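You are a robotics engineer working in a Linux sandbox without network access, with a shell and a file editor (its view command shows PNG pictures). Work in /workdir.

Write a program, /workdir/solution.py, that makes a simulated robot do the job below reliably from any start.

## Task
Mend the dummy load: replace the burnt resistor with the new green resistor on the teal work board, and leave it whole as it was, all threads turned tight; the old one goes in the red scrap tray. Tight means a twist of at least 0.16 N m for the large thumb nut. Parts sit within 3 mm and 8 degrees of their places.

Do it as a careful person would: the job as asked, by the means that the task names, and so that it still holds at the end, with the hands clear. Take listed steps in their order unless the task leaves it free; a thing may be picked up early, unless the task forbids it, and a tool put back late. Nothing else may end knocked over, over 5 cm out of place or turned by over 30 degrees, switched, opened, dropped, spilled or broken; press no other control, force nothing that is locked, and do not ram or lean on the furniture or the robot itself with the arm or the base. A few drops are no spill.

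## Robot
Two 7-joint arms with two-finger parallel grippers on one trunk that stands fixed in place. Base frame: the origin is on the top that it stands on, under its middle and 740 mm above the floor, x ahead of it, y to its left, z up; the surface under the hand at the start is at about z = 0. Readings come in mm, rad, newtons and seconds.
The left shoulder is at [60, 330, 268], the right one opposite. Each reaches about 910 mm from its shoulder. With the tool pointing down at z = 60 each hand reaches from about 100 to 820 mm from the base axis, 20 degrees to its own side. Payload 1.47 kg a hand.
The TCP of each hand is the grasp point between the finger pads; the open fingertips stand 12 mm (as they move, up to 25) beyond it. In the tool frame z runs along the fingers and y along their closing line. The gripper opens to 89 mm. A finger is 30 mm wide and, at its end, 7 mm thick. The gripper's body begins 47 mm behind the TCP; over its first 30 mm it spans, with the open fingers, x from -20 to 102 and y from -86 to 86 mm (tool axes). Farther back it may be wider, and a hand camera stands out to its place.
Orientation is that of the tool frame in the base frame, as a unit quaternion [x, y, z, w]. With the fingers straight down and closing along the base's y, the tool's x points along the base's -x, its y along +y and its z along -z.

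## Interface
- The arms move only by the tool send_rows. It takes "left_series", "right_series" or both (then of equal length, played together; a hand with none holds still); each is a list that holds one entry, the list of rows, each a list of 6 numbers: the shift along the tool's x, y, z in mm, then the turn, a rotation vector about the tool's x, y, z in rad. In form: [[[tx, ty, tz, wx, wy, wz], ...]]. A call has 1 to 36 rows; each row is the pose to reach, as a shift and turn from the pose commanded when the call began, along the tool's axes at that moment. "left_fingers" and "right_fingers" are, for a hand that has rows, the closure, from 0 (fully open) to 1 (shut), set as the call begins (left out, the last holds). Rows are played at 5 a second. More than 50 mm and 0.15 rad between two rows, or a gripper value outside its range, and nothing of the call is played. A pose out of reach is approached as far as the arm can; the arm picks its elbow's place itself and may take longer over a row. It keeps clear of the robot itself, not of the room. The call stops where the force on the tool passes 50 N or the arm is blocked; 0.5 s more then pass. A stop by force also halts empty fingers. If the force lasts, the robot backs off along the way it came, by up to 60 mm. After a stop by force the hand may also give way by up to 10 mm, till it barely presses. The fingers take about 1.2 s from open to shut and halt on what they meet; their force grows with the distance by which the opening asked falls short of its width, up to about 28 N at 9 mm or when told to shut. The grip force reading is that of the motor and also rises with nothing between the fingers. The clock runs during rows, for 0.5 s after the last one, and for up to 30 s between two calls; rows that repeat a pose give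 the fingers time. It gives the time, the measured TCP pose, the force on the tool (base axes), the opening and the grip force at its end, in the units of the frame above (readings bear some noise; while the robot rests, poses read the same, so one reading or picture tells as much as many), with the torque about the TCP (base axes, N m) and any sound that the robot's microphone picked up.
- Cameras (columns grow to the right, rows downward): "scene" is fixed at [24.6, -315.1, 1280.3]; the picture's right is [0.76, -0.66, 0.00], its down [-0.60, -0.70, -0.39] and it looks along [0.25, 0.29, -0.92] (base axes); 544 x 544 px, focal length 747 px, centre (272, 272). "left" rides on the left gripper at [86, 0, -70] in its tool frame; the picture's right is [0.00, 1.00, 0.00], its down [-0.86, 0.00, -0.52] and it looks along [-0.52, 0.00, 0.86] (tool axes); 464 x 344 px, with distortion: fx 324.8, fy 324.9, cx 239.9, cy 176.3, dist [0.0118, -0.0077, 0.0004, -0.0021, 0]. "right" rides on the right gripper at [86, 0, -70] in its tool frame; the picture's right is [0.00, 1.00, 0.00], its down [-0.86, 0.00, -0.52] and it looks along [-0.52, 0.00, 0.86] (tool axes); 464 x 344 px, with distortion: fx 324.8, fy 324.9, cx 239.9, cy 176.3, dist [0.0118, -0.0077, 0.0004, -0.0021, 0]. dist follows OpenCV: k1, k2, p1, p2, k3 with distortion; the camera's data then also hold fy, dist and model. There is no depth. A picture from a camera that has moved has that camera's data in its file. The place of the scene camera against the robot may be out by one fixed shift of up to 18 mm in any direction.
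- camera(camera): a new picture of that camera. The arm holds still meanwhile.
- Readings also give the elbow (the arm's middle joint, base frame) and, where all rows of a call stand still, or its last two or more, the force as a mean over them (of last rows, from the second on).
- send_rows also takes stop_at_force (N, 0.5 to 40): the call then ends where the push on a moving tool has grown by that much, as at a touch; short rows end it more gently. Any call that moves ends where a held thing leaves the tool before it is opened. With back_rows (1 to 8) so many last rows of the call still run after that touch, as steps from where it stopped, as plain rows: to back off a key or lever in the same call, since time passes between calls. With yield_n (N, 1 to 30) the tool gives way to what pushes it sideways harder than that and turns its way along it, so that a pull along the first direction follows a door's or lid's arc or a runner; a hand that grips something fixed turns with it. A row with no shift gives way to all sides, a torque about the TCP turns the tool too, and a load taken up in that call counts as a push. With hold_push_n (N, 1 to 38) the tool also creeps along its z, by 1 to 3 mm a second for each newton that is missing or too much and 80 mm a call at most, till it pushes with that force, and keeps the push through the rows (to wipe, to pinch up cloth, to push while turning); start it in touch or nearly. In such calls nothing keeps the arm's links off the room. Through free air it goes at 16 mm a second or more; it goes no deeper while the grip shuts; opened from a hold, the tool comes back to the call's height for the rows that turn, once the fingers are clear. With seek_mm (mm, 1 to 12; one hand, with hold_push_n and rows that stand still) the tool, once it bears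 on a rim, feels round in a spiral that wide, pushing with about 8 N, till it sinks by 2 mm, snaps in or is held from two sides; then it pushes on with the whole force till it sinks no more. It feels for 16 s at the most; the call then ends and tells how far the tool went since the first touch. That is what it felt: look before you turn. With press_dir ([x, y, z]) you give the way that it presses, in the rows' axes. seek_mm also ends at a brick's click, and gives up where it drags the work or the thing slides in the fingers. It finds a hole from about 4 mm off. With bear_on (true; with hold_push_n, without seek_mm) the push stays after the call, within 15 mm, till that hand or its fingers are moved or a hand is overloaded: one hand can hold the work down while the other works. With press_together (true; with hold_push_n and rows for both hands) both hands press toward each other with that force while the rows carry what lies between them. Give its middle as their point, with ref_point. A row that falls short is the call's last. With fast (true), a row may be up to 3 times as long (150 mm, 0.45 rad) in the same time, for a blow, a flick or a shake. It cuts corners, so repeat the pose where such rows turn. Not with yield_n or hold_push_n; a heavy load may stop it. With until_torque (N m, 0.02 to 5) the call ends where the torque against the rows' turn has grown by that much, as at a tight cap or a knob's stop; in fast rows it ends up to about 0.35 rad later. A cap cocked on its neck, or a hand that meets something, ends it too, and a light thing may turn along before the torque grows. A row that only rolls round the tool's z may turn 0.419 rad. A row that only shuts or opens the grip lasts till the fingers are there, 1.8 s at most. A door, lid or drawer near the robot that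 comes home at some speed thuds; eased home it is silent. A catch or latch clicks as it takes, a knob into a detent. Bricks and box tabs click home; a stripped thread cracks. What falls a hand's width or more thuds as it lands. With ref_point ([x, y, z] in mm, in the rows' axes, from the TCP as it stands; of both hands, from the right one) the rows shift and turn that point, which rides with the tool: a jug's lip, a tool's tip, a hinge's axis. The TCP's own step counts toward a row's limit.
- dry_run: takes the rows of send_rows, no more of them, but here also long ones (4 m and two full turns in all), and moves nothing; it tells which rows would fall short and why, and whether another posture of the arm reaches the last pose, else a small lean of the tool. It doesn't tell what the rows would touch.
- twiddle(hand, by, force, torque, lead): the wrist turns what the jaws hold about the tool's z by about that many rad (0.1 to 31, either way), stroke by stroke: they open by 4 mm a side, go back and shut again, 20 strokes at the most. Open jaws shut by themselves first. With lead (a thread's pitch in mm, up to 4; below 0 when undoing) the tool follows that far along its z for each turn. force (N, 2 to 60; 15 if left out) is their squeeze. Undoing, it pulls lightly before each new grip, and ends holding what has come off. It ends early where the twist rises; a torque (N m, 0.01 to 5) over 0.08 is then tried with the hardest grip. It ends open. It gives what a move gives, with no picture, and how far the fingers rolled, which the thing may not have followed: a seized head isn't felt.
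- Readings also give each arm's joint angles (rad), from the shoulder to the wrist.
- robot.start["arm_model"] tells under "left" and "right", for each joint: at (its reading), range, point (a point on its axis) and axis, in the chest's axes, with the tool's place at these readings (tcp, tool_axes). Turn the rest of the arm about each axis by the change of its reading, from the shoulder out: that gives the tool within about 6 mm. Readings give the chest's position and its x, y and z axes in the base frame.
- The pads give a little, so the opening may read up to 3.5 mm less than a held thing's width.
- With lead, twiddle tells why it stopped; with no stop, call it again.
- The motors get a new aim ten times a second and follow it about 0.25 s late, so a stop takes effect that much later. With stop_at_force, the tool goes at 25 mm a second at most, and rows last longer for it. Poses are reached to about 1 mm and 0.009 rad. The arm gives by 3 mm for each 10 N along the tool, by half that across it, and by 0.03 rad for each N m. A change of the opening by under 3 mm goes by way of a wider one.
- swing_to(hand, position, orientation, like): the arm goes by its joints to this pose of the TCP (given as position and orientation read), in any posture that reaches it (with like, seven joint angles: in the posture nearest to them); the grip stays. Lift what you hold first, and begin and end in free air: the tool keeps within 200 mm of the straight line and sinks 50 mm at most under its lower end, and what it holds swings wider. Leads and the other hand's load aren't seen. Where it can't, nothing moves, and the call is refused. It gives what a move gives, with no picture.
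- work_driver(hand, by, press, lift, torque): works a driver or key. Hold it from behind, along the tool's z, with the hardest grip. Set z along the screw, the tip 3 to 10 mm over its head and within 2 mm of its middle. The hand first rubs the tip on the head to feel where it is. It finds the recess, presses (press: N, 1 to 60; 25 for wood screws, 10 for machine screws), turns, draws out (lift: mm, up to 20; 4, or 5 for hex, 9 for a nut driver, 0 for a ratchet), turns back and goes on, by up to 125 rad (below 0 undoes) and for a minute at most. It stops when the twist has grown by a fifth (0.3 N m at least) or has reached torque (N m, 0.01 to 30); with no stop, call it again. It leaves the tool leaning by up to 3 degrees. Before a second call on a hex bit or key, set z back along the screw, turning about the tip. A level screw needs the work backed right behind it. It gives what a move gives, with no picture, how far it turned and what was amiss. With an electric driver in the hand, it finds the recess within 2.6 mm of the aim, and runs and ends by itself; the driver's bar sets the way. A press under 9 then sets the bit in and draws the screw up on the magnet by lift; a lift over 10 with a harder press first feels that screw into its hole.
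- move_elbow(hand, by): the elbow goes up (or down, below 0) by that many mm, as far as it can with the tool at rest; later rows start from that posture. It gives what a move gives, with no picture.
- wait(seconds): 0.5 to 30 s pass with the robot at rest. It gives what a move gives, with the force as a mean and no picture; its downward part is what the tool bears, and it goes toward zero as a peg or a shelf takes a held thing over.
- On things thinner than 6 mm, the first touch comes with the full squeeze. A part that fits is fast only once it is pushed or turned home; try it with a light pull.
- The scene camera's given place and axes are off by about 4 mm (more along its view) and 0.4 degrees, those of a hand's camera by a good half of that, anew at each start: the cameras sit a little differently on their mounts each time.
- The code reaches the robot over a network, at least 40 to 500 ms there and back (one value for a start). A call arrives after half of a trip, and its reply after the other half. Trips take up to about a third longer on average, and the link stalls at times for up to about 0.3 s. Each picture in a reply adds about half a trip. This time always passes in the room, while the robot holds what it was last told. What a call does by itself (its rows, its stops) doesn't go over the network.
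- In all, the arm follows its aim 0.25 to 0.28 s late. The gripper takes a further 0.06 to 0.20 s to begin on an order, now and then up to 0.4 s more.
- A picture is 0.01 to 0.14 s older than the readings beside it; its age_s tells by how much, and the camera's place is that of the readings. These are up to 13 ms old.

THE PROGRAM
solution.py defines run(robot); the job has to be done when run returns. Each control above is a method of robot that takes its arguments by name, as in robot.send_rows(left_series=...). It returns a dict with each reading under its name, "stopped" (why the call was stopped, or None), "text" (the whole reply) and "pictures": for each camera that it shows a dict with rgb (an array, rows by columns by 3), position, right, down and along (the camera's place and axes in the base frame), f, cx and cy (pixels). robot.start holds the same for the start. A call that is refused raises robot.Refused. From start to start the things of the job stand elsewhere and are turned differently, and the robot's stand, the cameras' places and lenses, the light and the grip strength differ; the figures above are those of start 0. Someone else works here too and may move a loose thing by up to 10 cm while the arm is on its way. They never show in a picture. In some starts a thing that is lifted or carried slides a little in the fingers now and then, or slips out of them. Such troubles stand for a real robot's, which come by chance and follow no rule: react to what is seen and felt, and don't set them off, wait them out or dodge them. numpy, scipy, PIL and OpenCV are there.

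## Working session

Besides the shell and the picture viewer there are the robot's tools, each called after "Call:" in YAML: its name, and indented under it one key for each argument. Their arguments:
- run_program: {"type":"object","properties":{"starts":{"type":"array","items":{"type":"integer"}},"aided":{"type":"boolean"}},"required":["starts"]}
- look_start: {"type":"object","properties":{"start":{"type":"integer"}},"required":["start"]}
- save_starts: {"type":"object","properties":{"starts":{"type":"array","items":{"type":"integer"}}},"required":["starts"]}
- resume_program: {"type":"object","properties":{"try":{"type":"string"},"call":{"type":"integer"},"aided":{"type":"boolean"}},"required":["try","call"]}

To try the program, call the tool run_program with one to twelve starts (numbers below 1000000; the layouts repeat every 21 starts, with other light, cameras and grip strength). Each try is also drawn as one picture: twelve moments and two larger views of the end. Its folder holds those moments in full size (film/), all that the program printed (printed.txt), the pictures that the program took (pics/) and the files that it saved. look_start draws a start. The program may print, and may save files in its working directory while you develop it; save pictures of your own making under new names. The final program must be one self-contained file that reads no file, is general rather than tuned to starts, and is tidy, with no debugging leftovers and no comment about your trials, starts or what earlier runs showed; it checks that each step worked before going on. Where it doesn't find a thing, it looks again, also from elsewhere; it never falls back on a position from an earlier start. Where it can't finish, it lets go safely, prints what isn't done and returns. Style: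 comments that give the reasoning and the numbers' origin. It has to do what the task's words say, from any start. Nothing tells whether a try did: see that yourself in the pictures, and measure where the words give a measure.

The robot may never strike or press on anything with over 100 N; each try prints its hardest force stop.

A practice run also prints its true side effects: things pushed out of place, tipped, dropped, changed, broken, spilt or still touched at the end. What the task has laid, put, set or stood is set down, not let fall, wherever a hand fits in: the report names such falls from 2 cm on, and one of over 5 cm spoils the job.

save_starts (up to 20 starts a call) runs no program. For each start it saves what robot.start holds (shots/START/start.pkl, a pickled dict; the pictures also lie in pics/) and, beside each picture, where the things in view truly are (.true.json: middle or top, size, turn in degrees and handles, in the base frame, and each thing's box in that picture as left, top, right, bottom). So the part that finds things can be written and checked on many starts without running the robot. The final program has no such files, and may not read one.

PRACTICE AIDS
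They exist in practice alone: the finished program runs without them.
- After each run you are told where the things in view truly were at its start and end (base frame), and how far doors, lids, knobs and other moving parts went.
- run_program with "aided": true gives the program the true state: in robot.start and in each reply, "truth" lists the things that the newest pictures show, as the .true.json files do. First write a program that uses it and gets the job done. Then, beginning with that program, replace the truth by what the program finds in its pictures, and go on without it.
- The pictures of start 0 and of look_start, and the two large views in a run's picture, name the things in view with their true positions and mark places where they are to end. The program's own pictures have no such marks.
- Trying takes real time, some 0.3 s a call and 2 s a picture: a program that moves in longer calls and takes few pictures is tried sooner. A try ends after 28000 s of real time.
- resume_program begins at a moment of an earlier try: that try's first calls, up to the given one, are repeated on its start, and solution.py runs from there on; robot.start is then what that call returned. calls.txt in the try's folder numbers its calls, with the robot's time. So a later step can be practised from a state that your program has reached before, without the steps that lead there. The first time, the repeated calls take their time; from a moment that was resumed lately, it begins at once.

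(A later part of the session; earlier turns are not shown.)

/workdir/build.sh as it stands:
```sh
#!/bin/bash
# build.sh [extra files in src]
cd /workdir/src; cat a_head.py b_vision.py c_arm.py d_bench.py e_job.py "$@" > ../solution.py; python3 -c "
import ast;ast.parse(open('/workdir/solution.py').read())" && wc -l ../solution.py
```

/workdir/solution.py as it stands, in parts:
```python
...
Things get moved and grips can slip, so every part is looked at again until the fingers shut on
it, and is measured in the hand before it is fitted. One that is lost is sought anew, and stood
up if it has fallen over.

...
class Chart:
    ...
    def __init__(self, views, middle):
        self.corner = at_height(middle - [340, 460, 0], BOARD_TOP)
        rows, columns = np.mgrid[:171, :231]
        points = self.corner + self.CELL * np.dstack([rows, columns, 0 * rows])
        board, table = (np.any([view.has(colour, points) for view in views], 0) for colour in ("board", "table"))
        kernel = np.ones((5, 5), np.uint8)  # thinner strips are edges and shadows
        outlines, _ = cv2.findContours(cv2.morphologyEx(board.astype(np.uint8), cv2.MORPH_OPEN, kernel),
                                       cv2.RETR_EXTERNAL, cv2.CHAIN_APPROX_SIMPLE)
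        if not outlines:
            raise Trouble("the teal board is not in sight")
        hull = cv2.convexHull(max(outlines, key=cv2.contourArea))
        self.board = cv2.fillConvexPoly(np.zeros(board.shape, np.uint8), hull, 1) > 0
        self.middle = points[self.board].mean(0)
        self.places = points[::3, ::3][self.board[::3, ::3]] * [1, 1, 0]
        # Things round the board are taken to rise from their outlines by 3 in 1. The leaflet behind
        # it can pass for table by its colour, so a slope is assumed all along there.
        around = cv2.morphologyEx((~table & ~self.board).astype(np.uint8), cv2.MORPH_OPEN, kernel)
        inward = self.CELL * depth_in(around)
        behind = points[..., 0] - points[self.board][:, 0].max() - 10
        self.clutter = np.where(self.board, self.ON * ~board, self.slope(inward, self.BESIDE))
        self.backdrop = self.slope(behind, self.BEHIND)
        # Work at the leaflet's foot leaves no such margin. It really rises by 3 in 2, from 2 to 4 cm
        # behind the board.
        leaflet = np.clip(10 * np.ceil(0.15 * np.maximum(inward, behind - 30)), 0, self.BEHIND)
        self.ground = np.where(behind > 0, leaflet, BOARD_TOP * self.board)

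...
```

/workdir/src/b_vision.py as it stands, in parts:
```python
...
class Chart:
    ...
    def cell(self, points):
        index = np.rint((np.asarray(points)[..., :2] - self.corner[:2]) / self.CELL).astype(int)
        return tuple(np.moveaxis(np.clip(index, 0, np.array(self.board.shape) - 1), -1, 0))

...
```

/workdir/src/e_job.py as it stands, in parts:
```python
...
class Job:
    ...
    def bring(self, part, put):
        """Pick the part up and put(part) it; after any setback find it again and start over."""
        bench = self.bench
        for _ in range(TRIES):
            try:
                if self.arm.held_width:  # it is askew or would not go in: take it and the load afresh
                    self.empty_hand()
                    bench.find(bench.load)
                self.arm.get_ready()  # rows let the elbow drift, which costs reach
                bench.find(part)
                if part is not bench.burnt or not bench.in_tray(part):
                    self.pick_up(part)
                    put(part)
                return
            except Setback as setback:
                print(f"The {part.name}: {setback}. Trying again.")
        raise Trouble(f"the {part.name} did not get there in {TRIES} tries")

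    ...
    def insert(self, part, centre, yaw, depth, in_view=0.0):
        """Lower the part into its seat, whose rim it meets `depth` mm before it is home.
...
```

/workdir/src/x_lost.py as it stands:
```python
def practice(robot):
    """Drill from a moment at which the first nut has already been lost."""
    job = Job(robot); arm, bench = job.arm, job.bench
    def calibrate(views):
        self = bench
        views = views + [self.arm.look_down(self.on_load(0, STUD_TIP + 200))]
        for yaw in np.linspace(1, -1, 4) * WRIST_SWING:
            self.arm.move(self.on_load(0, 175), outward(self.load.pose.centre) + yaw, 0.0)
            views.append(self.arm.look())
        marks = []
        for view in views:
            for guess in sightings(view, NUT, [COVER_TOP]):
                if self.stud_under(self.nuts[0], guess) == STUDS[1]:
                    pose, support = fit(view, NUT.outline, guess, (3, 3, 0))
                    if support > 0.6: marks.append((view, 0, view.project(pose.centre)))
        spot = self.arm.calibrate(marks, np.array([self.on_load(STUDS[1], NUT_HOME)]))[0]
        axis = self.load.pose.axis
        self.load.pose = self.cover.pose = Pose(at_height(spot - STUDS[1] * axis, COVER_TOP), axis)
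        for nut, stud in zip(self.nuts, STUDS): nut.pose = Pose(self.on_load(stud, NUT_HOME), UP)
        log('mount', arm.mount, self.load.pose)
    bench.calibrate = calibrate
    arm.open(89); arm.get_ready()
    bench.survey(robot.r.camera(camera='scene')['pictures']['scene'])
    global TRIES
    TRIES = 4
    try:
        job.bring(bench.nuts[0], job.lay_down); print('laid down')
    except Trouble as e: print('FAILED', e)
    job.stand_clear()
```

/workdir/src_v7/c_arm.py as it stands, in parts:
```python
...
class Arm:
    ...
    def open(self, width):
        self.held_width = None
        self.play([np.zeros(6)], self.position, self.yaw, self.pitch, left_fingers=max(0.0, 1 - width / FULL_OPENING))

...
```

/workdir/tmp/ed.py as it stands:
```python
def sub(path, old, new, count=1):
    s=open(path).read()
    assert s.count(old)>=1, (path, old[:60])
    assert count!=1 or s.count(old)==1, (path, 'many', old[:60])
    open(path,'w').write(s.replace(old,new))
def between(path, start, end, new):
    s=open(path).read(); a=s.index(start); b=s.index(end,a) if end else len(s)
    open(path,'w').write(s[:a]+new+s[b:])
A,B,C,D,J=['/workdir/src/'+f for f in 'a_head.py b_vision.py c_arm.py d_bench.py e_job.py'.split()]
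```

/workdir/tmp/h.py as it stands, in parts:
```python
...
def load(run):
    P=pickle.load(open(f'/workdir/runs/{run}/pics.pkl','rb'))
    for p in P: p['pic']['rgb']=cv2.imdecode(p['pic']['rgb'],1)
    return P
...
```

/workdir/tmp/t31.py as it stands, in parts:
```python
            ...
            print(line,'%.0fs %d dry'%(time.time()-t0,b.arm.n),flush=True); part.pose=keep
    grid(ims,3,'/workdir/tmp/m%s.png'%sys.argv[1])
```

Call:
run_program:
  starts: [80,1,3,5]
  aided: true

```text
start 80: the program ran to its end; ended at 1099 s after 545 calls; force stops 0; side effects: none; picture: runs/037_start80/film.png
truly, at the start (base frame, mm): green resistor middle [243.0, 52.0, 41.0], turned 65.0 degrees; vented cover middle [364.0, 36.0, 68.0], turned -90.0 degrees; large thumb nut middle [364.0, 79.0, 110.0], turned -90.0 degrees; large thumb nut middle [364.0, -7.0, 110.0], turned -90.0 degrees; red scrap tray top [363.0, -203.0, 13.0], turned 146.0 degrees; dummy load base middle [364.0, 28.0, 64.0], turned -90.0 degrees; red scrap tray middle [363.0, -203.0, 22.0], turned -34.0 degrees; teal work board middle [374.0, 36.0, 12.0], turned -90.0 degrees; dummy load leaflet middle [656.0, 57.0, 133.0], turned -93.0 degrees; green t-shirt middle [329.0, -418.0, 42.0], its own corners (two of the hem, then the upper outer ends) [[293.0, -297.0, 2.0], [195.0, -451.0, 11.0], [265.0, -476.0, 11.0], [343.0, -364.0, 1.0]], the middle of its top edge [277.0, -523.0, 8.0], 12% lying open; orange t-shirt middle [278.0, 498.0, 51.0], its own corners (two of the hem, then the upper outer ends) [[279.0, 584.0, 1.0], [250.0, 546.0, 2.0], [187.0, 420.0, 1.0], [207.0, 564.0, 1.0]], the middle of its top edge [241.0, 444.0, 77.0], 11% lying open
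truly, at the end (base frame, mm): green resistor middle [371.0, 212.0, 41.0], turned 135.0 degrees; vented cover middle [364.0, 36.0, 68.0], turned -90.0 degrees; large thumb nut middle [419.0, -114.0, 16.0], turned -83.0 degrees; large thumb nut middle [364.0, -7.0, 110.0], turned -90.0 degrees; red scrap tray top [363.0, -203.0, 13.0], turned 146.0 degrees; orange t-shirt middle [278.0, 498.0, 51.0], its own corners (two of the hem, then the upper outer ends) [[279.0, 584.0, 1.0], [250.0, 546.0, 2.0], [187.0, 420.0, 1.0], [207.0, 564.0, 1.0]], the middle of its top edge [241.0, 444.0, 77.0], 11% lying open; folded blue t-shirt middle [582.0, 487.0, 29.0], turned -89.0 degrees; folded blue t-shirt middle [588.0, 494.0, 10.0], turned -91.0 degrees
DROP [([544.0, 61.0, 9.0], 17)] edge 526 ok 124
DROP [([503.0, -39.0, 21.0], 90)] edge 526 ok 300
DROP [([543.0, 61.0, 11.0], 45)] edge 526 ok 131
DROP [([549.0, 40.0, 10.0], 90)] edge 526 ok 188
wall 927 sim 1099 pics 98

start 1: the program ran to its end; ended at 1191 s after 733 calls; force stops 0; side effects: none; picture: runs/037_start1/film.png
truly, at the start (base frame, mm): green resistor middle [223.0, -65.0, 41.0], turned -83.0 degrees; vented cover middle [364.0, 36.0, 68.0], turned -90.0 degrees; large thumb nut middle [364.0, 79.0, 110.0], turned -90.0 degrees; large thumb nut middle [364.0, -7.0, 110.0], turned -90.0 degrees; red scrap tray top [397.0, -171.0, 13.0], turned -20.0 degrees; red scrap tray middle [397.0, -171.0, 22.0], turned 160.0 degrees; green t-shirt middle [329.0, -418.0, 42.0], its own corners (two of the hem, then the upper outer ends) [[293.0, -297.0, 2.0], [195.0, -451.0, 11.0], [265.0, -476.0, 11.0], [343.0, -364.0, 1.0]], the middle of its top edge [277.0, -523.0, 8.0], 12%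 lying open; dummy load base middle [364.0, 28.0, 64.0], turned -90.0 degrees; teal work board middle [374.0, 36.0, 12.0], turned -90.0 degrees; dummy load leaflet middle [664.0, 28.0, 133.0], turned -91.0 degrees
truly, at the end (base frame, mm): green resistor middle [339.0, 212.0, 41.0], turned 1.0 degrees; vented cover middle [364.0, 36.0, 68.0], turned -90.0 degrees; large thumb nut middle [424.0, 224.0, 16.0], turned -112.0 degrees; large thumb nut middle [364.0, -7.0, 110.0], turned -90.0 degrees; red scrap tray top [397.0, -171.0, 13.0], turned -20.0 degrees; orange t-shirt middle [278.0, 498.0, 51.0], its own corners (two of the hem, then the upper outer ends) [[279.0, 584.0, 1.0], [250.0, 546.0, 2.0], [187.0, 420.0, 1.0], [207.0, 564.0, 1.0]], the middle of its top edge [241.0, 444.0, 77.0], 11% lying open; folded blue t-shirt middle [582.0, 487.0, 29.0], turned -89.0 degrees; folded blue t-shirt middle [588.0, 494.0, 10.0], turned -91.0 degrees
DROP [([546.0, 86.0, 7.0], 180)] edge 531 ok 191
DROP [([546.0, -3.0, 13.0], 90)] edge 531 ok 321
DROP [([551.0, 92.0, 7.0], 180)] edge 531 ok 113
DROP [([527.0, 65.0, 19.0], 89)] edge 531 ok 235
wall 1121 sim 1191 pics 117

start 3: the program ran to its end; ended at 938 s after 554 calls; force stops 0; side effects: none; picture: runs/037_start3/film.png
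truly, at the start (base frame, mm): green resistor middle [404.0, 270.0, 41.0], turned -74.0 degrees; vented cover middle [364.0, 136.0, 68.0], turned -90.0 degrees; large thumb nut middle [364.0, 179.0, 110.0], turned -90.0 degrees; large thumb nut middle [364.0, 93.0, 110.0], turned -90.0 degrees; red scrap tray top [401.0, -61.0, 13.0], turned -33.0 degrees; red scrap tray middle [401.0, -61.0, 22.0], turned 147.0 degrees; dummy load leaflet middle [654.0, 118.0, 133.0], turned -92.0 degrees; dummy load base middle [364.0, 128.0, 64.0], turned -90.0 degrees; teal work board middle [374.0, 136.0, 12.0], turned -90.0 degrees; orange t-shirt middle [278.0, 598.0, 51.0], its own corners (two of the hem, then the upper outer ends) [[279.0, 684.0, 1.0], [250.0, 646.0, 2.0], [187.0, 520.0, 1.0], [208.0, 664.0, 1.0]], the middle of its top edge [241.0, 544.0, 77.0], 11% lying open; folded blue t-shirt middle [583.0, 587.0, 29.0], turned -89.0 degrees; green t-shirt middle [328.0, -318.0, 42.0], its own corners (two of the hem, then the upper outer ends) [[292.0, -197.0, 2.0], [195.0, -351.0, 11.0], [265.0, -376.0, 11.0], [342.0, -265.0, 1.0]], the middle of its top edge [277.0, -423.0, 8.0], 12% lying open; folded blue t-shirt middle [588.0, 593.0, 10.0], turned -91.0 degrees
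truly, at the end (base frame, mm): green resistor middle [365.0, 317.0, 41.0], turned 91.0 degrees; vented cover middle [364.0, 136.0, 68.0], turned -90.0 degrees; large thumb nut middle [268.0, 42.0, 16.0], turned -111.0 degrees; large thumb nut middle [364.0, 93.0, 110.0], turned -90.0 degrees; red scrap tray top [401.0, -61.0, 13.0], turned -33.0 degrees; orange t-shirt middle [278.0, 598.0, 51.0], its own corners (two of the hem, then the upper outer ends) [[279.0, 684.0, 1.0], [250.0, 646.0, 2.0], [187.0, 520.0, 1.0], [208.0, 664.0, 1.0]], the middle of its top edge [241.0, 544.0, 77.0], 11% lying open; dummy load base middle [364.0, 128.0, 64.0], turned -90.0 degrees; folded blue t-shirt middle [583.0, 587.0, 29.0], turned -89.0 degrees; teal work board middle [374.0, 136.0, 12.0], turned -90.0 degrees
DROP [([545.0, 38.0, 12.0], 90)] edge 524 ok 115
DROP [([550.0, 103.0, 13.0], 82)] edge 524 ok 177
DROP [([544.0, 110.0, 9.0], 18)] edge 524 ok 103
DROP [([544.0, 5.0, 10.0], 90)] edge 524 ok 230
wall 861 sim 938 pics 101

start 5: the program ran to its end; ended at 944 s after 547 calls; force stops 0; side effects: none; picture: runs/037_start5/film.png
truly, at the start (base frame, mm): green resistor middle [236.0, -196.0, 41.0], turned 123.0 degrees; vented cover middle [364.0, 36.0, 68.0], turned -90.0 degrees; large thumb nut middle [364.0, 79.0, 110.0], turned -90.0 degrees; large thumb nut middle [364.0, -7.0, 110.0], turned -90.0 degrees; red scrap tray top [241.0, 8.0, 13.0], turned -161.0 degrees; dummy load base middle [364.0, 28.0, 64.0], turned -90.0 degrees; teal work board middle [374.0, 36.0, 12.0], turned -90.0 degrees; red scrap tray middle [241.0, 8.0, 22.0], turned 19.0 degrees; dummy load leaflet middle [654.0, 77.0, 133.0], turned -88.0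 degrees; orange t-shirt middle [278.0, 498.0, 51.0], its own corners (two of the hem, then the upper outer ends) [[279.0, 584.0, 1.0], [250.0, 546.0, 2.0], [187.0, 420.0, 1.0], [207.0, 564.0, 1.0]], the middle of its top edge [241.0, 444.0, 77.0], 11% lying open; green t-shirt middle [329.0, -418.0, 42.0], its own corners (two of the hem, then the upper outer ends) [[293.0, -297.0, 2.0], [195.0, -451.0, 11.0], [265.0, -476.0, 11.0], [343.0, -364.0, 1.0]], the middle of its top edge [277.0, -523.0, 8.0], 12% lying open
truly, at the end (base frame, mm): green resistor middle [379.0, 210.0, 41.0], turned 0.0 degrees; vented cover middle [364.0, 36.0, 68.0], turned -90.0 degrees; large thumb nut middle [364.0, -7.0, 110.0], turned -90.0 degrees; red scrap tray top [241.0, 8.0, 13.0], turned -161.0 degrees; orange t-shirt middle [278.0, 498.0, 51.0], its own corners (two of the hem, then the upper outer ends) [[279.0, 584.0, 1.0], [250.0, 546.0, 2.0], [187.0, 420.0, 1.0], [207.0, 564.0, 1.0]], the middle of its top edge [241.0, 444.0, 77.0], 11% lying open; folded blue t-shirt middle [582.0, 487.0, 29.0], turned -89.0 degrees; folded blue t-shirt middle [588.0, 494.0, 10.0], turned -91.0 degrees
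DROP [([510.0, 26.0, 16.0], 180)] edge 529 ok 269
DROP [([542.0, -10.0, 11.0], 49)] edge 529 ok 108
DROP [([503.0, -20.0, 16.0], 0)] edge 529 ok 45
DROP [([521.0, 3.0, 19.0], 89)] edge 529 ok 201
wall 858 sim 944 pics 97
```

```bash
cd /workdir && for s in 80 1 3 5; do echo "--- $s"; grep -E "^DROP|SETBACK|RESULT" runs/037_start$s/log.txt | cut -c1-130 | sed 's/SETBACK The first nut: //; s/Trying again.//' | tr '\n' '|' | sed 's/|DROP/\nDROP/g'; echo; python3 - <<E
import pickle
P=pickle.load(open('runs/037_start$s/pics.pkl','rb'))
L=[tuple(t['centre']) for p in P for t in (p['truth'] or []) if 'leaflet' in t['name'] and 'centre' in t]
print('leaflet',L[0],L[-1])
E
done
python3 - <<'E'
import sys; sys.path.insert(0,'/workdir/tmp')
from ed import *
sub('/workdir/src/x_lost.py','''    global TRIES
    TRIES = 4
''','''    global TRIES
    TRIES = 6
    c = bench.chart; i, j = c.cell(np.array([555, 75, 0]))   # the survey saw the lost nut: draw the leaflet over it
    for grid in (c.clutter, c.ground):
        grid[:, j - 9:j + 10] = grid[:, j + 12][:, None] * (c.backdrop[:, :1] > 0) + grid[:, j - 9:j + 10] * (c.backdrop[:, :1] == 0)
''')
E
./build.sh z_dev.py x_lost.py
```

```text
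--- 80
DROP first nut [547.3  64.1   0. ] -> [([544.0, 61.0, 9.0], 17)] edge 526|it has to go back on the board first. |RESULT ok first nut t 124
DROP first nut [559.2   9.4   0. ] -> [([503.0, -39.0, 21.0], 90)] edge 526|it has to be stood up first. |it has to be stood up first. |it slipped out of the fingers. |it has to be stood up first. |it has to be stood up first. |RESULT ok first nut t 300
DROP first nut [541.4  52.5   0. ] -> [([543.0, 61.0, 11.0], 45)] edge 526|it has to go back on the board first. |RESULT ok first nut t 131
DROP new resistor [567.   83.5   0. ] -> [([549.0, 40.0, 10.0], 90)] edge 526|SETBACK The new resistor: it has to go back on the board first. |SETBACK The new resistor: it has to be stood up first. |RESULT ok new resistor t 188|
leaflet (656.0, 57.0, 133.0) (658.0, 57.0, 133.0)
--- 1
DROP first nut [548.3 -16.8   0. ] -> [([546.0, 86.0, 7.0], 180)] edge 531|it has to go back on the board first. |it slipped out of the fingers. |it has to be stood up first. |RESULT ok first nut t 191
DROP first nut [549.7  19.8   0. ] -> [([546.0, -3.0, 13.0], 90)] edge 531|it has to go back on the board first. |it has to be stood up first. |it slipped out of the fingers. |RESULT ok first nut t 321
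DROP first nut [547.9  31.1   0. ] -> [([551.0, 92.0, 7.0], 180)] edge 531|it has to go back on the board first. |RESULT ok first nut t 113
DROP new resistor [548.2  46.2   0. ] -> [([527.0, 65.0, 19.0], 89)] edge 531|SETBACK The new resistor: it slipped out of the fingers. |SETBACK The new resistor: it has to be stood up first. |SETBACK The new resistor: it slipped out of the fingers. |SETBACK The new resistor: it has to be stood up first. |RESULT ok new resistor t 235|
leaflet (664.0, 28.0, 133.0) (664.0, 28.0, 133.0)
--- 3
DROP first nut [557.5  34.6   0. ] -> [([545.0, 38.0, 12.0], 90)] edge 524|it has to go back on the board first. |RESULT ok first nut t 115
DROP first nut [543.9 117.7   0. ] -> [([550.0, 103.0, 13.0], 82)] edge 524|it has to go back on the board first. |it has to be stood up first. |RESULT ok first nut t 177
DROP first nut [558.2 110.6   0. ] -> [([544.0, 110.0, 9.0], 18)] edge 524|it has to go back on the board first. |RESULT ok first nut t 103
DROP new resistor [559.  46.   0.] -> [([544.0, 5.0, 10.0], 90)] edge 524|SETBACK The new resistor: it has to go back on the board first. |SETBACK The new resistor: it has to be stood up first. |SETBACK The new resistor: it has to be stood up first. |RESULT ok new resistor t 230|
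leaflet (654.0, 118.0, 133.0) (658.0, 119.0, 133.0)
--- 5
DROP first nut [546.4  12.3   0. ] -> [([510.0, 26.0, 16.0], 180)] edge 529|it has to be stood up first. |it has to be stood up first. |there was nothing under it. |it has to be stood up first. |RESULT ok first nut t 269
DROP first nut [547.4 -12.8   0. ] -> [([542.0, -10.0, 11.0], 49)] edge 529|it has to go back on the board first. |RESULT ok first nut t 108
DROP first nut [569.7   3.2   0. ] -> [([503.0, -20.0, 16.0], 0)] edge 529|RESULT ok first nut t 45
DROP new resistor [553.    5.8   0. ] -> [([521.0, 3.0, 19.0], 89)] edge 529|SETBACK The new resistor: it has to be stood up first. |SETBACK The new resistor: it has to be stood up first. |SETBACK The new resistor: it has to be stood up first. |RESULT ok new resistor t 201|
leaflet (654.0, 77.0, 133.0) (656.0, 77.0, 133.0)
1809 ../solution.py
```

Call:
resume_program:
  try: "034_start80"
  call: 85
  aided: true

```text
start 80: the program ran to its end; ended at 551 s after 196 calls; force stops 0; side effects: none; picture: runs/038_start80/film.png
truly, at the start (base frame, mm): green resistor middle [243.0, 52.0, 41.0], turned 65.0 degrees; vented cover middle [364.0, 36.0, 68.0], turned -90.0 degrees; large thumb nut middle [364.0, 79.0, 110.0], turned -90.0 degrees; large thumb nut middle [364.0, -7.0, 110.0], turned -90.0 degrees; red scrap tray top [363.0, -203.0, 13.0], turned 146.0 degrees; dummy load base middle [364.0, 28.0, 64.0], turned -90.0 degrees; red scrap tray middle [363.0, -203.0, 22.0], turned -34.0 degrees; teal work board middle [374.0, 36.0, 12.0], turned -90.0 degrees; dummy load leaflet middle [656.0, 57.0, 133.0], turned -93.0 degrees; green t-shirt middle [329.0, -418.0, 42.0], its own corners (two of the hem, then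 the upper outer ends) [[293.0, -297.0, 2.0], [195.0, -451.0, 11.0], [265.0, -476.0, 11.0], [343.0, -364.0, 1.0]], the middle of its top edge [277.0, -523.0, 8.0], 12% lying open; orange t-shirt middle [278.0, 498.0, 51.0], its own corners (two of the hem, then the upper outer ends) [[279.0, 584.0, 1.0], [250.0, 546.0, 2.0], [187.0, 420.0, 1.0], [207.0, 564.0, 1.0]], the middle of its top edge [241.0, 444.0, 77.0], 11% lying open
truly, at the end (base frame, mm): green resistor middle [243.0, 52.0, 41.0], turned 65.0 degrees; vented cover middle [364.0, 36.0, 68.0], turned -90.0 degrees; large thumb nut middle [371.0, 234.0, 16.0], turned -32.0 degrees; large thumb nut middle [364.0, -7.0, 110.0], turned -90.0 degrees; red scrap tray top [363.0, -203.0, 13.0], turned 146.0 degrees; orange t-shirt middle [278.0, 498.0, 51.0], its own corners (two of the hem, then the upper outer ends) [[279.0, 584.0, 1.0], [250.0, 546.0, 2.0], [187.0, 420.0, 1.0], [207.0, 564.0, 1.0]], the middle of its top edge [241.0, 444.0, 77.0], 11% lying open; folded blue t-shirt middle [582.0, 487.0, 29.0], turned -89.0 degrees; folded blue t-shirt middle [588.0, 494.0, 10.0], turned -91.0 degrees
The first nut: it has to go back on the board first. Trying again.
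The first nut: it has to be stood up first. Trying again.
The first nut: it slipped out of the fingers. Trying again.
The first nut: it has to be stood up first. Trying again.
The first nut: it has to be stood up first. Trying again.
laid down
wall 316 sim 551 pics 42
```

```bash
cd /workdir && n=$(grep -n "nothing under it" runs/037_start5/log.txt | head -1 | cut -d: -f1); sed -n "$((n-28)),$((n+32))p" runs/037_start5/log.txt | grep -v "^PIC" | cut -c1-215; echo; awk '/^DROP new/{f=1} f' runs/037_start5/log.txt | grep -E "grasp|spot|SETBACK|lay_down" | cut -c1-190; grep -c blocked runs/037_*/log.txt runs/038*/log.txt
```

```text
#132 t238.8 send_rows {} p [407.2 225.6 214.5] yaw -9 q3 0.1 q7 0.4 F [ 0.2 -0.3  0.3] Tz 0.02 w 46.7 
#133 t247.2 send_rows {'stop_at_force': 6} p [407.2 223.8  59.5] yaw -9 q3 -1.4 q7 2.4 F [ 0.9 -0.8  0.5] Tz 0.02 w 46.7 
  cand first nut [('1.82/0.78', [413.2, 224.4, 13.6], [-0.0, -0.0, -1.0]), ('1.83/0.77', [413.2, 224.4, 13.6], [0.0, 0.0, -1.0]), ('1.37/0.93', [413.3, 224.3, 18.4], [0.0, 0.0, 1.0])] err [ 0.2 -0.6 -0. ] tilt 180
#135 t249.3 send_rows {'stop_at_force': 6} p [407.9 225.1  39.4] yaw -9 q3 -1.6 q7 2.5 F [ 0.7 -0.1 -0.3] Tz 0.02 w 46.7 
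  cand first nut [('1.78/0.76', [413.4, 224.7, 13.6], [-0.0, -0.0, -1.0]), ('1.34/0.76', [413.4, 224.4, 18.4], [0.0, 0.0, 1.0]), ('1.16/0.33', [414.1, 224.8, 21.3], [0.69, -0.24, 0.68])] err [ 0.4 -0.3 -0. ] tilt 18
  grasp first nut [413.4 224.7  13.6] [-0.0, -0.0, -1.0] off [-5.6  0.9 25.7] yaw -9 pitch 45 w 25 True err [ 0.4 -0.3 -0. ] tilt 180
== t249 reach_for first nut
#137 t251.2 send_rows {'left_fingers': 1.0} p [407.9 225.1  39.5] yaw -9 q3 -1.6 q7 2.5 F [ 0.1 -0.9  0.9] Tz -0.01 w 24.0 
#138 t253.0 send_rows {'stop_at_force': 15} p [408.4 225.1  64.1] yaw -9 q3 -1.3 q7 2.4 F [ 0.  -0.6 -1.1] Tz -0.01 w 24.0 
  !! pick_up Setback('it has to be stood up first')
SETBACK The first nut: it has to be stood up first. Trying again.
  spot first nut [ 377.4 -112.1   21.5] [-0.0, 1.0, 0.0] yaw -90 pitch -30
#141 t256.2 send_rows {} p [408.  226.1 186.6] yaw -9 q3 -0.6 q7 1.4 F [-0.7  0.2 -1.6] Tz 0.0 w 24.0 
#142 t259.4 send_rows {} p [408.  225.  185.2] yaw -90 q3 -1.1 q7 -0.7 F [-0.3  0.2 -0.6] Tz -0.02 w 24.0 
#143 t262.9 send_rows {} p [ 377.6 -112.1  185.7] yaw -90 q3 -1.8 q7 -0.1 F [ 0.7  0.3 -0.6] Tz -0.01 w 24.0 
#144 t263.7 send_rows {} p [ 377.8 -110.7  185.7] yaw -90 q3 -1.6 q7 -0.0 F [ 0.5 -0.3 -1. ] Tz 0.03 w 24.0 ['left hand out of reach, approached as far as the arm can: row 1 (row 1: joint 1 at its end (1 is at the s
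#145 t264.5 send_rows {'stop_at_force': 4} p [ 378.1 -111.2  184.7] yaw -90 q3 -1.6 q7 0.0 F [ 0.4 -0.3 -0.1] Tz 0.0 w 24.0 ['left hand out of reach, approached as far as the arm can: row 1 (row 1: joint 1 at its en
#146 t265.7 send_rows {'stop_at_force': 3} p [ 379.8 -112.4  179.7] yaw -89 q3 -1.6 q7 0.0 F [-0.3  0.1 -0.4] Tz -0.02 w 24.0 ['left hand out of reach, approached as far as the arm can: row 3 (row 3: joint 1 at its 
#147 t267.3 send_rows {'stop_at_force': 3} p [ 380.  -113.2  170.9] yaw -89 q3 -1.6 q7 0.0 F [-0.1  1.2 -0.8] Tz 0.01 w 24.0 ['left hand out of reach, approached as far as the arm can: row 5 (row 5: joint 1 at its e
#148 t268.9 send_rows {'stop_at_force': 3} p [ 382.1 -113.4  159. ] yaw -89 q3 -1.6 q7 0.1 F [ 0.   0.1 -0.7] Tz 0.01 w 24.0 ['left hand out of reach, approached as far as the arm can: row 5 (row 5: joint 1 at its e
#149 t270.9 send_rows {'stop_at_force': 3} p [ 382.9 -114.   142.4] yaw -89 q3 -1.6 q7 0.1 F [0.5 0.4 0. ] Tz 0.01 w 24.0 ['left hand out of reach, approached as far as the arm can: row 7 (row 7: joint 1 at its end 
#150 t272.6 send_rows {'stop_at_force': 3} p [ 385.6 -114.9  131. ] yaw -89 q3 -1.6 q7 0.1 F [ 0.7 -0.3 -0.6] Tz 0.01 w 24.0 ['left hand out of reach, approached as far as the arm can: row 5 (row 5: joint 1 at its e
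#151 t273.8 send_rows {'stop_at_force': 3} p [ 386.  -115.1  124. ] yaw -89 q3 -1.6 q7 0.1 F [-0.8  0.2  0.6] Tz 0.01 w 24.0 ['left hand out of reach, approached as far as the arm can: row 3 (row 3: joint 1 at its e
#152 t275.0 send_rows {'stop_at_force': 3} p [ 386.5 -115.9  118.8] yaw -88 q3 -1.6 q7 0.1 F [ 0.  -0.5 -0.3] Tz -0.01 w 24.0 ['left hand out of reach, approached as far as the arm can: row 3 (row 3: joint 1 at its 
#153 t276.2 send_rows {'stop_at_force': 3} p [ 388.1 -116.6  113.6] yaw -88 q3 -1.6 q7 0.1 F [ 0.2  0.5 -1. ] Tz -0.02 w 24.0 ['left hand out of reach, approached as far as the arm can: row 3 (row 3: joint 1 at its 
#154 t277.9 send_rows {'stop_at_force': 3} p [ 387.3 -116.8  103.2] yaw -88 q3 -1.6 q7 0.1 F [ 0.3 -0.3 -1.6] Tz -0.02 w 24.0 ['left hand out of reach, approached as far as the arm can: row 5 (row 5: joint 1 at its 
  !! lay_down Setback('there was nothing under it')
SETBACK The first nut: there was nothing under it. Trying again.
  spot first nut [269.4 139.9  21.5] [0.0, -1.0, 0.0] yaw 90 pitch -30
#161 t281.4 send_rows {} p [ 387.3 -116.5  120.6] yaw -87 q3 -1.6 q7 0.1 F [0.2 0.2 0. ] Tz 0.0 w 24.0 
#162 t282.2 swing_to {'hand': 'left'} p [ 387.6 -116.2  120.2] yaw -87 q3 -1.6 q7 0.1 F [-0.5 -1.3 -0.9] Tz -0.02 w 24.0 
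#163 t287.2 send_rows {} p [ 387.2 -116.2  120.5] yaw 81 q3 -1.8 q7 3.0 F [-0.1  0.5 -1.1] Tz -0.01 w 24.0 
#164 t288.9 send_rows {} p [ 385.8 -115.7  186.3] yaw 81 q3 -1.7 q7 2.9 F [ 0.2  0.7 -0.7] Tz -0.02 w 24.0 
#165 t291.9 send_rows {} p [269.4 140.8 185.8] yaw 90 q3 -0.8 q7 2.8 F [ 0.6  0.5 -0.4] Tz 0.01 w 24.0 
#166 t293.5 send_rows {} p [269.2 140.4 186.3] yaw 90 q3 -1.0 q7 2.6 F [ 0.  -0.4 -0.8] Tz 0.01 w 24.0 
#167 t300.0 send_rows {'stop_at_force': 4} p [269.3 164.9  43.5] yaw 90 q3 -1.7 q7 2.5 F [ 0.  -0.3  0.2] Tz 0.04 w 24.0 
#168 t301.4 send_rows {'stop_at_force': 3} p [270.2 164.   38.3] yaw 90 q3 -1.7 q7 2.6 F [0.3 0.3 1.2] Tz 0.03 w 24.0 ["stopped in row 4 (left hand): the force on the tool changed by as much as was asked; the comman
#169 t302.6 send_rows {'left_fingers': 0.57} p [269.7 164.   38.3] yaw 90 q3 -1.7 q7 2.6 F [0.2 0.2 0.4] Tz -0.01 w 38.4 
#171 t304.9 send_rows {} p [269.3 164.1 214.9] yaw 90 q3 -0.9 q7 2.6 F [-0.9  0.8 -0.4] Tz 0.01 w 38.4 
#172 t306.7 send_rows {} p [269.2 140.1 214.8] yaw 105 q3 -0.5 q7 2.9 F [ 0.  -0.2  0.3] Tz 0.03 w 38.4 
  cand first nut [('1.17/0.74', [268.7, 144.8, 21.5], [0.01, -1.0, 0.0]), ('1.08/0.65', [268.7, 145.1, 21.5], [-0.01, 1.0, 0.0]), ('1.47/0.47', [268.9, 143.9, 13.6], [0.0, -0.0, -1.0])] err [-0.3 -2.2  0.5] tilt 90
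== t307 lay_down first nut
#174 t310.8 send_rows {} p [363.7  36.9 215.5] yaw 0 q3 -1.1 q7 1.1 F [0.  0.6 0.1] Tz -0.01 w 38.4 
  cand dummy load [('1.15/1.00', [363.6, 36.0, 103.0], [0.0, -1.0, 0.0]), ('1.08/0.76', [363.6, 41.7, 103.0], [-0.0, 1.0, 0.0])] err [-0.4  8.  39. ] tilt 0
#176 t313.0 send_rows {} p [360.7 130.8 328.1] yaw -34 q3 -0.9 q7 0.5 F [0.5 0.3 0.3] Tz -0.02 w 38.4 
#177 t315.2 swing_to {'hand': 'left'} p [360.  129.7 327.6] yaw -34 q3 0.0 q7 -0.0 F [-0.3  0.7  0.5] Tz 0.02 w 38.4 
#179 t320.1 send_rows {} p [268.3 144.3 214.6] yaw 106 q3 0.5 q7 2.2 F [ 0.5 -0.8 -0.2] Tz 0.0 w 38.4 
  cand first nut [('1.16/0.71', [269.2, 144.8, 21.5], [0.01, -1.0, 0.0]), ('1.16/0.71', [269.2, 144.8, 21.5], [0.01, -1.0, 0.0]), ('1.07/0.63', [269.2, 145.1, 21.5], [-0.02, 1.0, 0.0])] err [ 0.2 -2.2  0.5] tilt 90
#182 t322.2 send_rows {'left_fingers': np.float64(0.45)} p [268.3 144.2 214.6] yaw 106 q3 0.5 q7 2.2 F [-1.1 -0.2 -0.2] Tz 0.0 w 48.4 
#183 t323.2 send_rows {} p [268.3 144.2 214.6] yaw 105 q3 0.5 q7 2.2 F [-0.3  0.5  0.2] Tz -0.02 w 48.4 
#184 t329.8 send_rows {'stop_at_force': 6} p [265.8 144.9  70.3] yaw 105 q3 0.7 q7 2.2 F [-0.6 -0.3 -0.2] Tz -0.05 w 47.9 
  cand first nut [('1.17/0.72', [268.7, 144.8, 21.5], [-0.01, 1.0, 0.0]), ('1.16/0.70', [268.8, 144.2, 21.5], [0.02, -1.0, 0.0]), ('1.16/0.70', [268.8, 144.2, 21.5], [0.02, -1.0, 0.0])] err [-0.3 -2.2  0.5] tilt 90
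#188 t332.4 send_rows {} p [267.5 146.7 214.3] yaw 105 q3 0.5 q7 2.2 F [-0.3  0.3 -1. ] Tz 0.0 w 48.6 
#189 t333.6 send_rows {} p [268.5 145.6 214.1] yaw 90 q3 0.5 q7 2.0 F [ 0.2  0.1 -0.4] Tz 0.02 w 48.6 

  grasp new resistor [520.7   2.7  18.3] [0.99, 0.12, 0.0] off [-25.8  -2.9  21.9] yaw 6 pitch 30 w 19 False err [-0.3 -0.3 -0.7] tilt 89
SETBACK The new resistor: it has to be stood up first. Trying again.
  spot new resistor [377.4 235.9  18.3] [-1.0, 0.0, -0.0] yaw 0 pitch 30
PIC 81 practice>empty_hand>lay_down>find>confirm
== t800 lay_down new resistor
  grasp new resistor [376.8 237.2  18.3] [-1.0, -0.01, 0.0] off [-17.  -0.  18.] yaw 0 pitch 0 w 19 False err [-0.2  0.2 -0.7] tilt 90
SETBACK The new resistor: it has to be stood up first. Trying again.
  spot new resistor [377.4 235.9  18.3] [-1.0, 0.0, 0.0] yaw 0 pitch 0
PIC 86 practice>empty_hand>lay_down>find>confirm
== t840 lay_down new resistor
  grasp new resistor [377.4 238.2  18.3] [-1.0, -0.02, 0.0] off [-22.7  -0.2  21. ] yaw 1 pitch 45 w 19 True err [-0.6  0.2 -0.7] tilt 90
SETBACK The new resistor: it has to be stood up first. Trying again.
  spot new resistor [269.4 -76.1  41. ] [0.0, 0.0, 1.0] yaw -90 pitch -45
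PIC 91 practice>empty_hand>lay_down>find>confirm
== t892 lay_down new resistor
  grasp new resistor [268.6 -75.5  41. ] [0.0, 0.0, 1.0] off [ 0.  0. 35.] yaw -60 pitch 0 w 19 False err [-0.4  0.5  0. ] tilt 0
  spot new resistor [377.4 211.9  41. ] [0.0, 0.0, 1.0] yaw 0 pitch 0
PIC 96 practice>lay_down>find>confirm
== t940 lay_down new resistor
runs/037_start1/log.txt:0
runs/037_start3/log.txt:0
runs/037_start5/log.txt:0
runs/037_start80/log.txt:0
runs/038_start80/log.txt:0
```

```bash
cd /workdir && python3 - <<'E'
import sys; sys.path.insert(0,'tmp')
from ed import *
sub(A,'''One that is lost is sought anew, and stood
up if it has fallen over.''','''One that is lost is sought anew, fetched
back to the board, and stood up if it has fallen over.''')
sub(B,'''        # Work at the leaflet's foot leaves no such margin. It really rises by 3 in 2, from 2 to 4 cm
        # behind the board.
''','''        # Fetching a part from the leaflet's foot leaves no room for such a margin. The leaflet itself
        # leans at 55 degrees, or 3 in 2, from its outline, which is 2 to 4 cm behind the board.
''')
E
./build.sh && awk 'length>120' solution.py | wc -l && python3 -m pyflakes solution.py 2>&1 | head; grep -n -i -E "truth|pickle|open\(['\"]|import os|run 0|start [0-9]" solution.py | head; cp -r src src_v8; cp solution.py tmp/solution_v8.py; md5sum solution.py; diff tmp/solution_v7.py solution.py | grep -c '^[<>]'
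```

```text
1701 ../solution.py
0
python3.13: No module named pyflakes
4c29df3074f3bcbb3d68f90857a88ed1  solution.py
33
```

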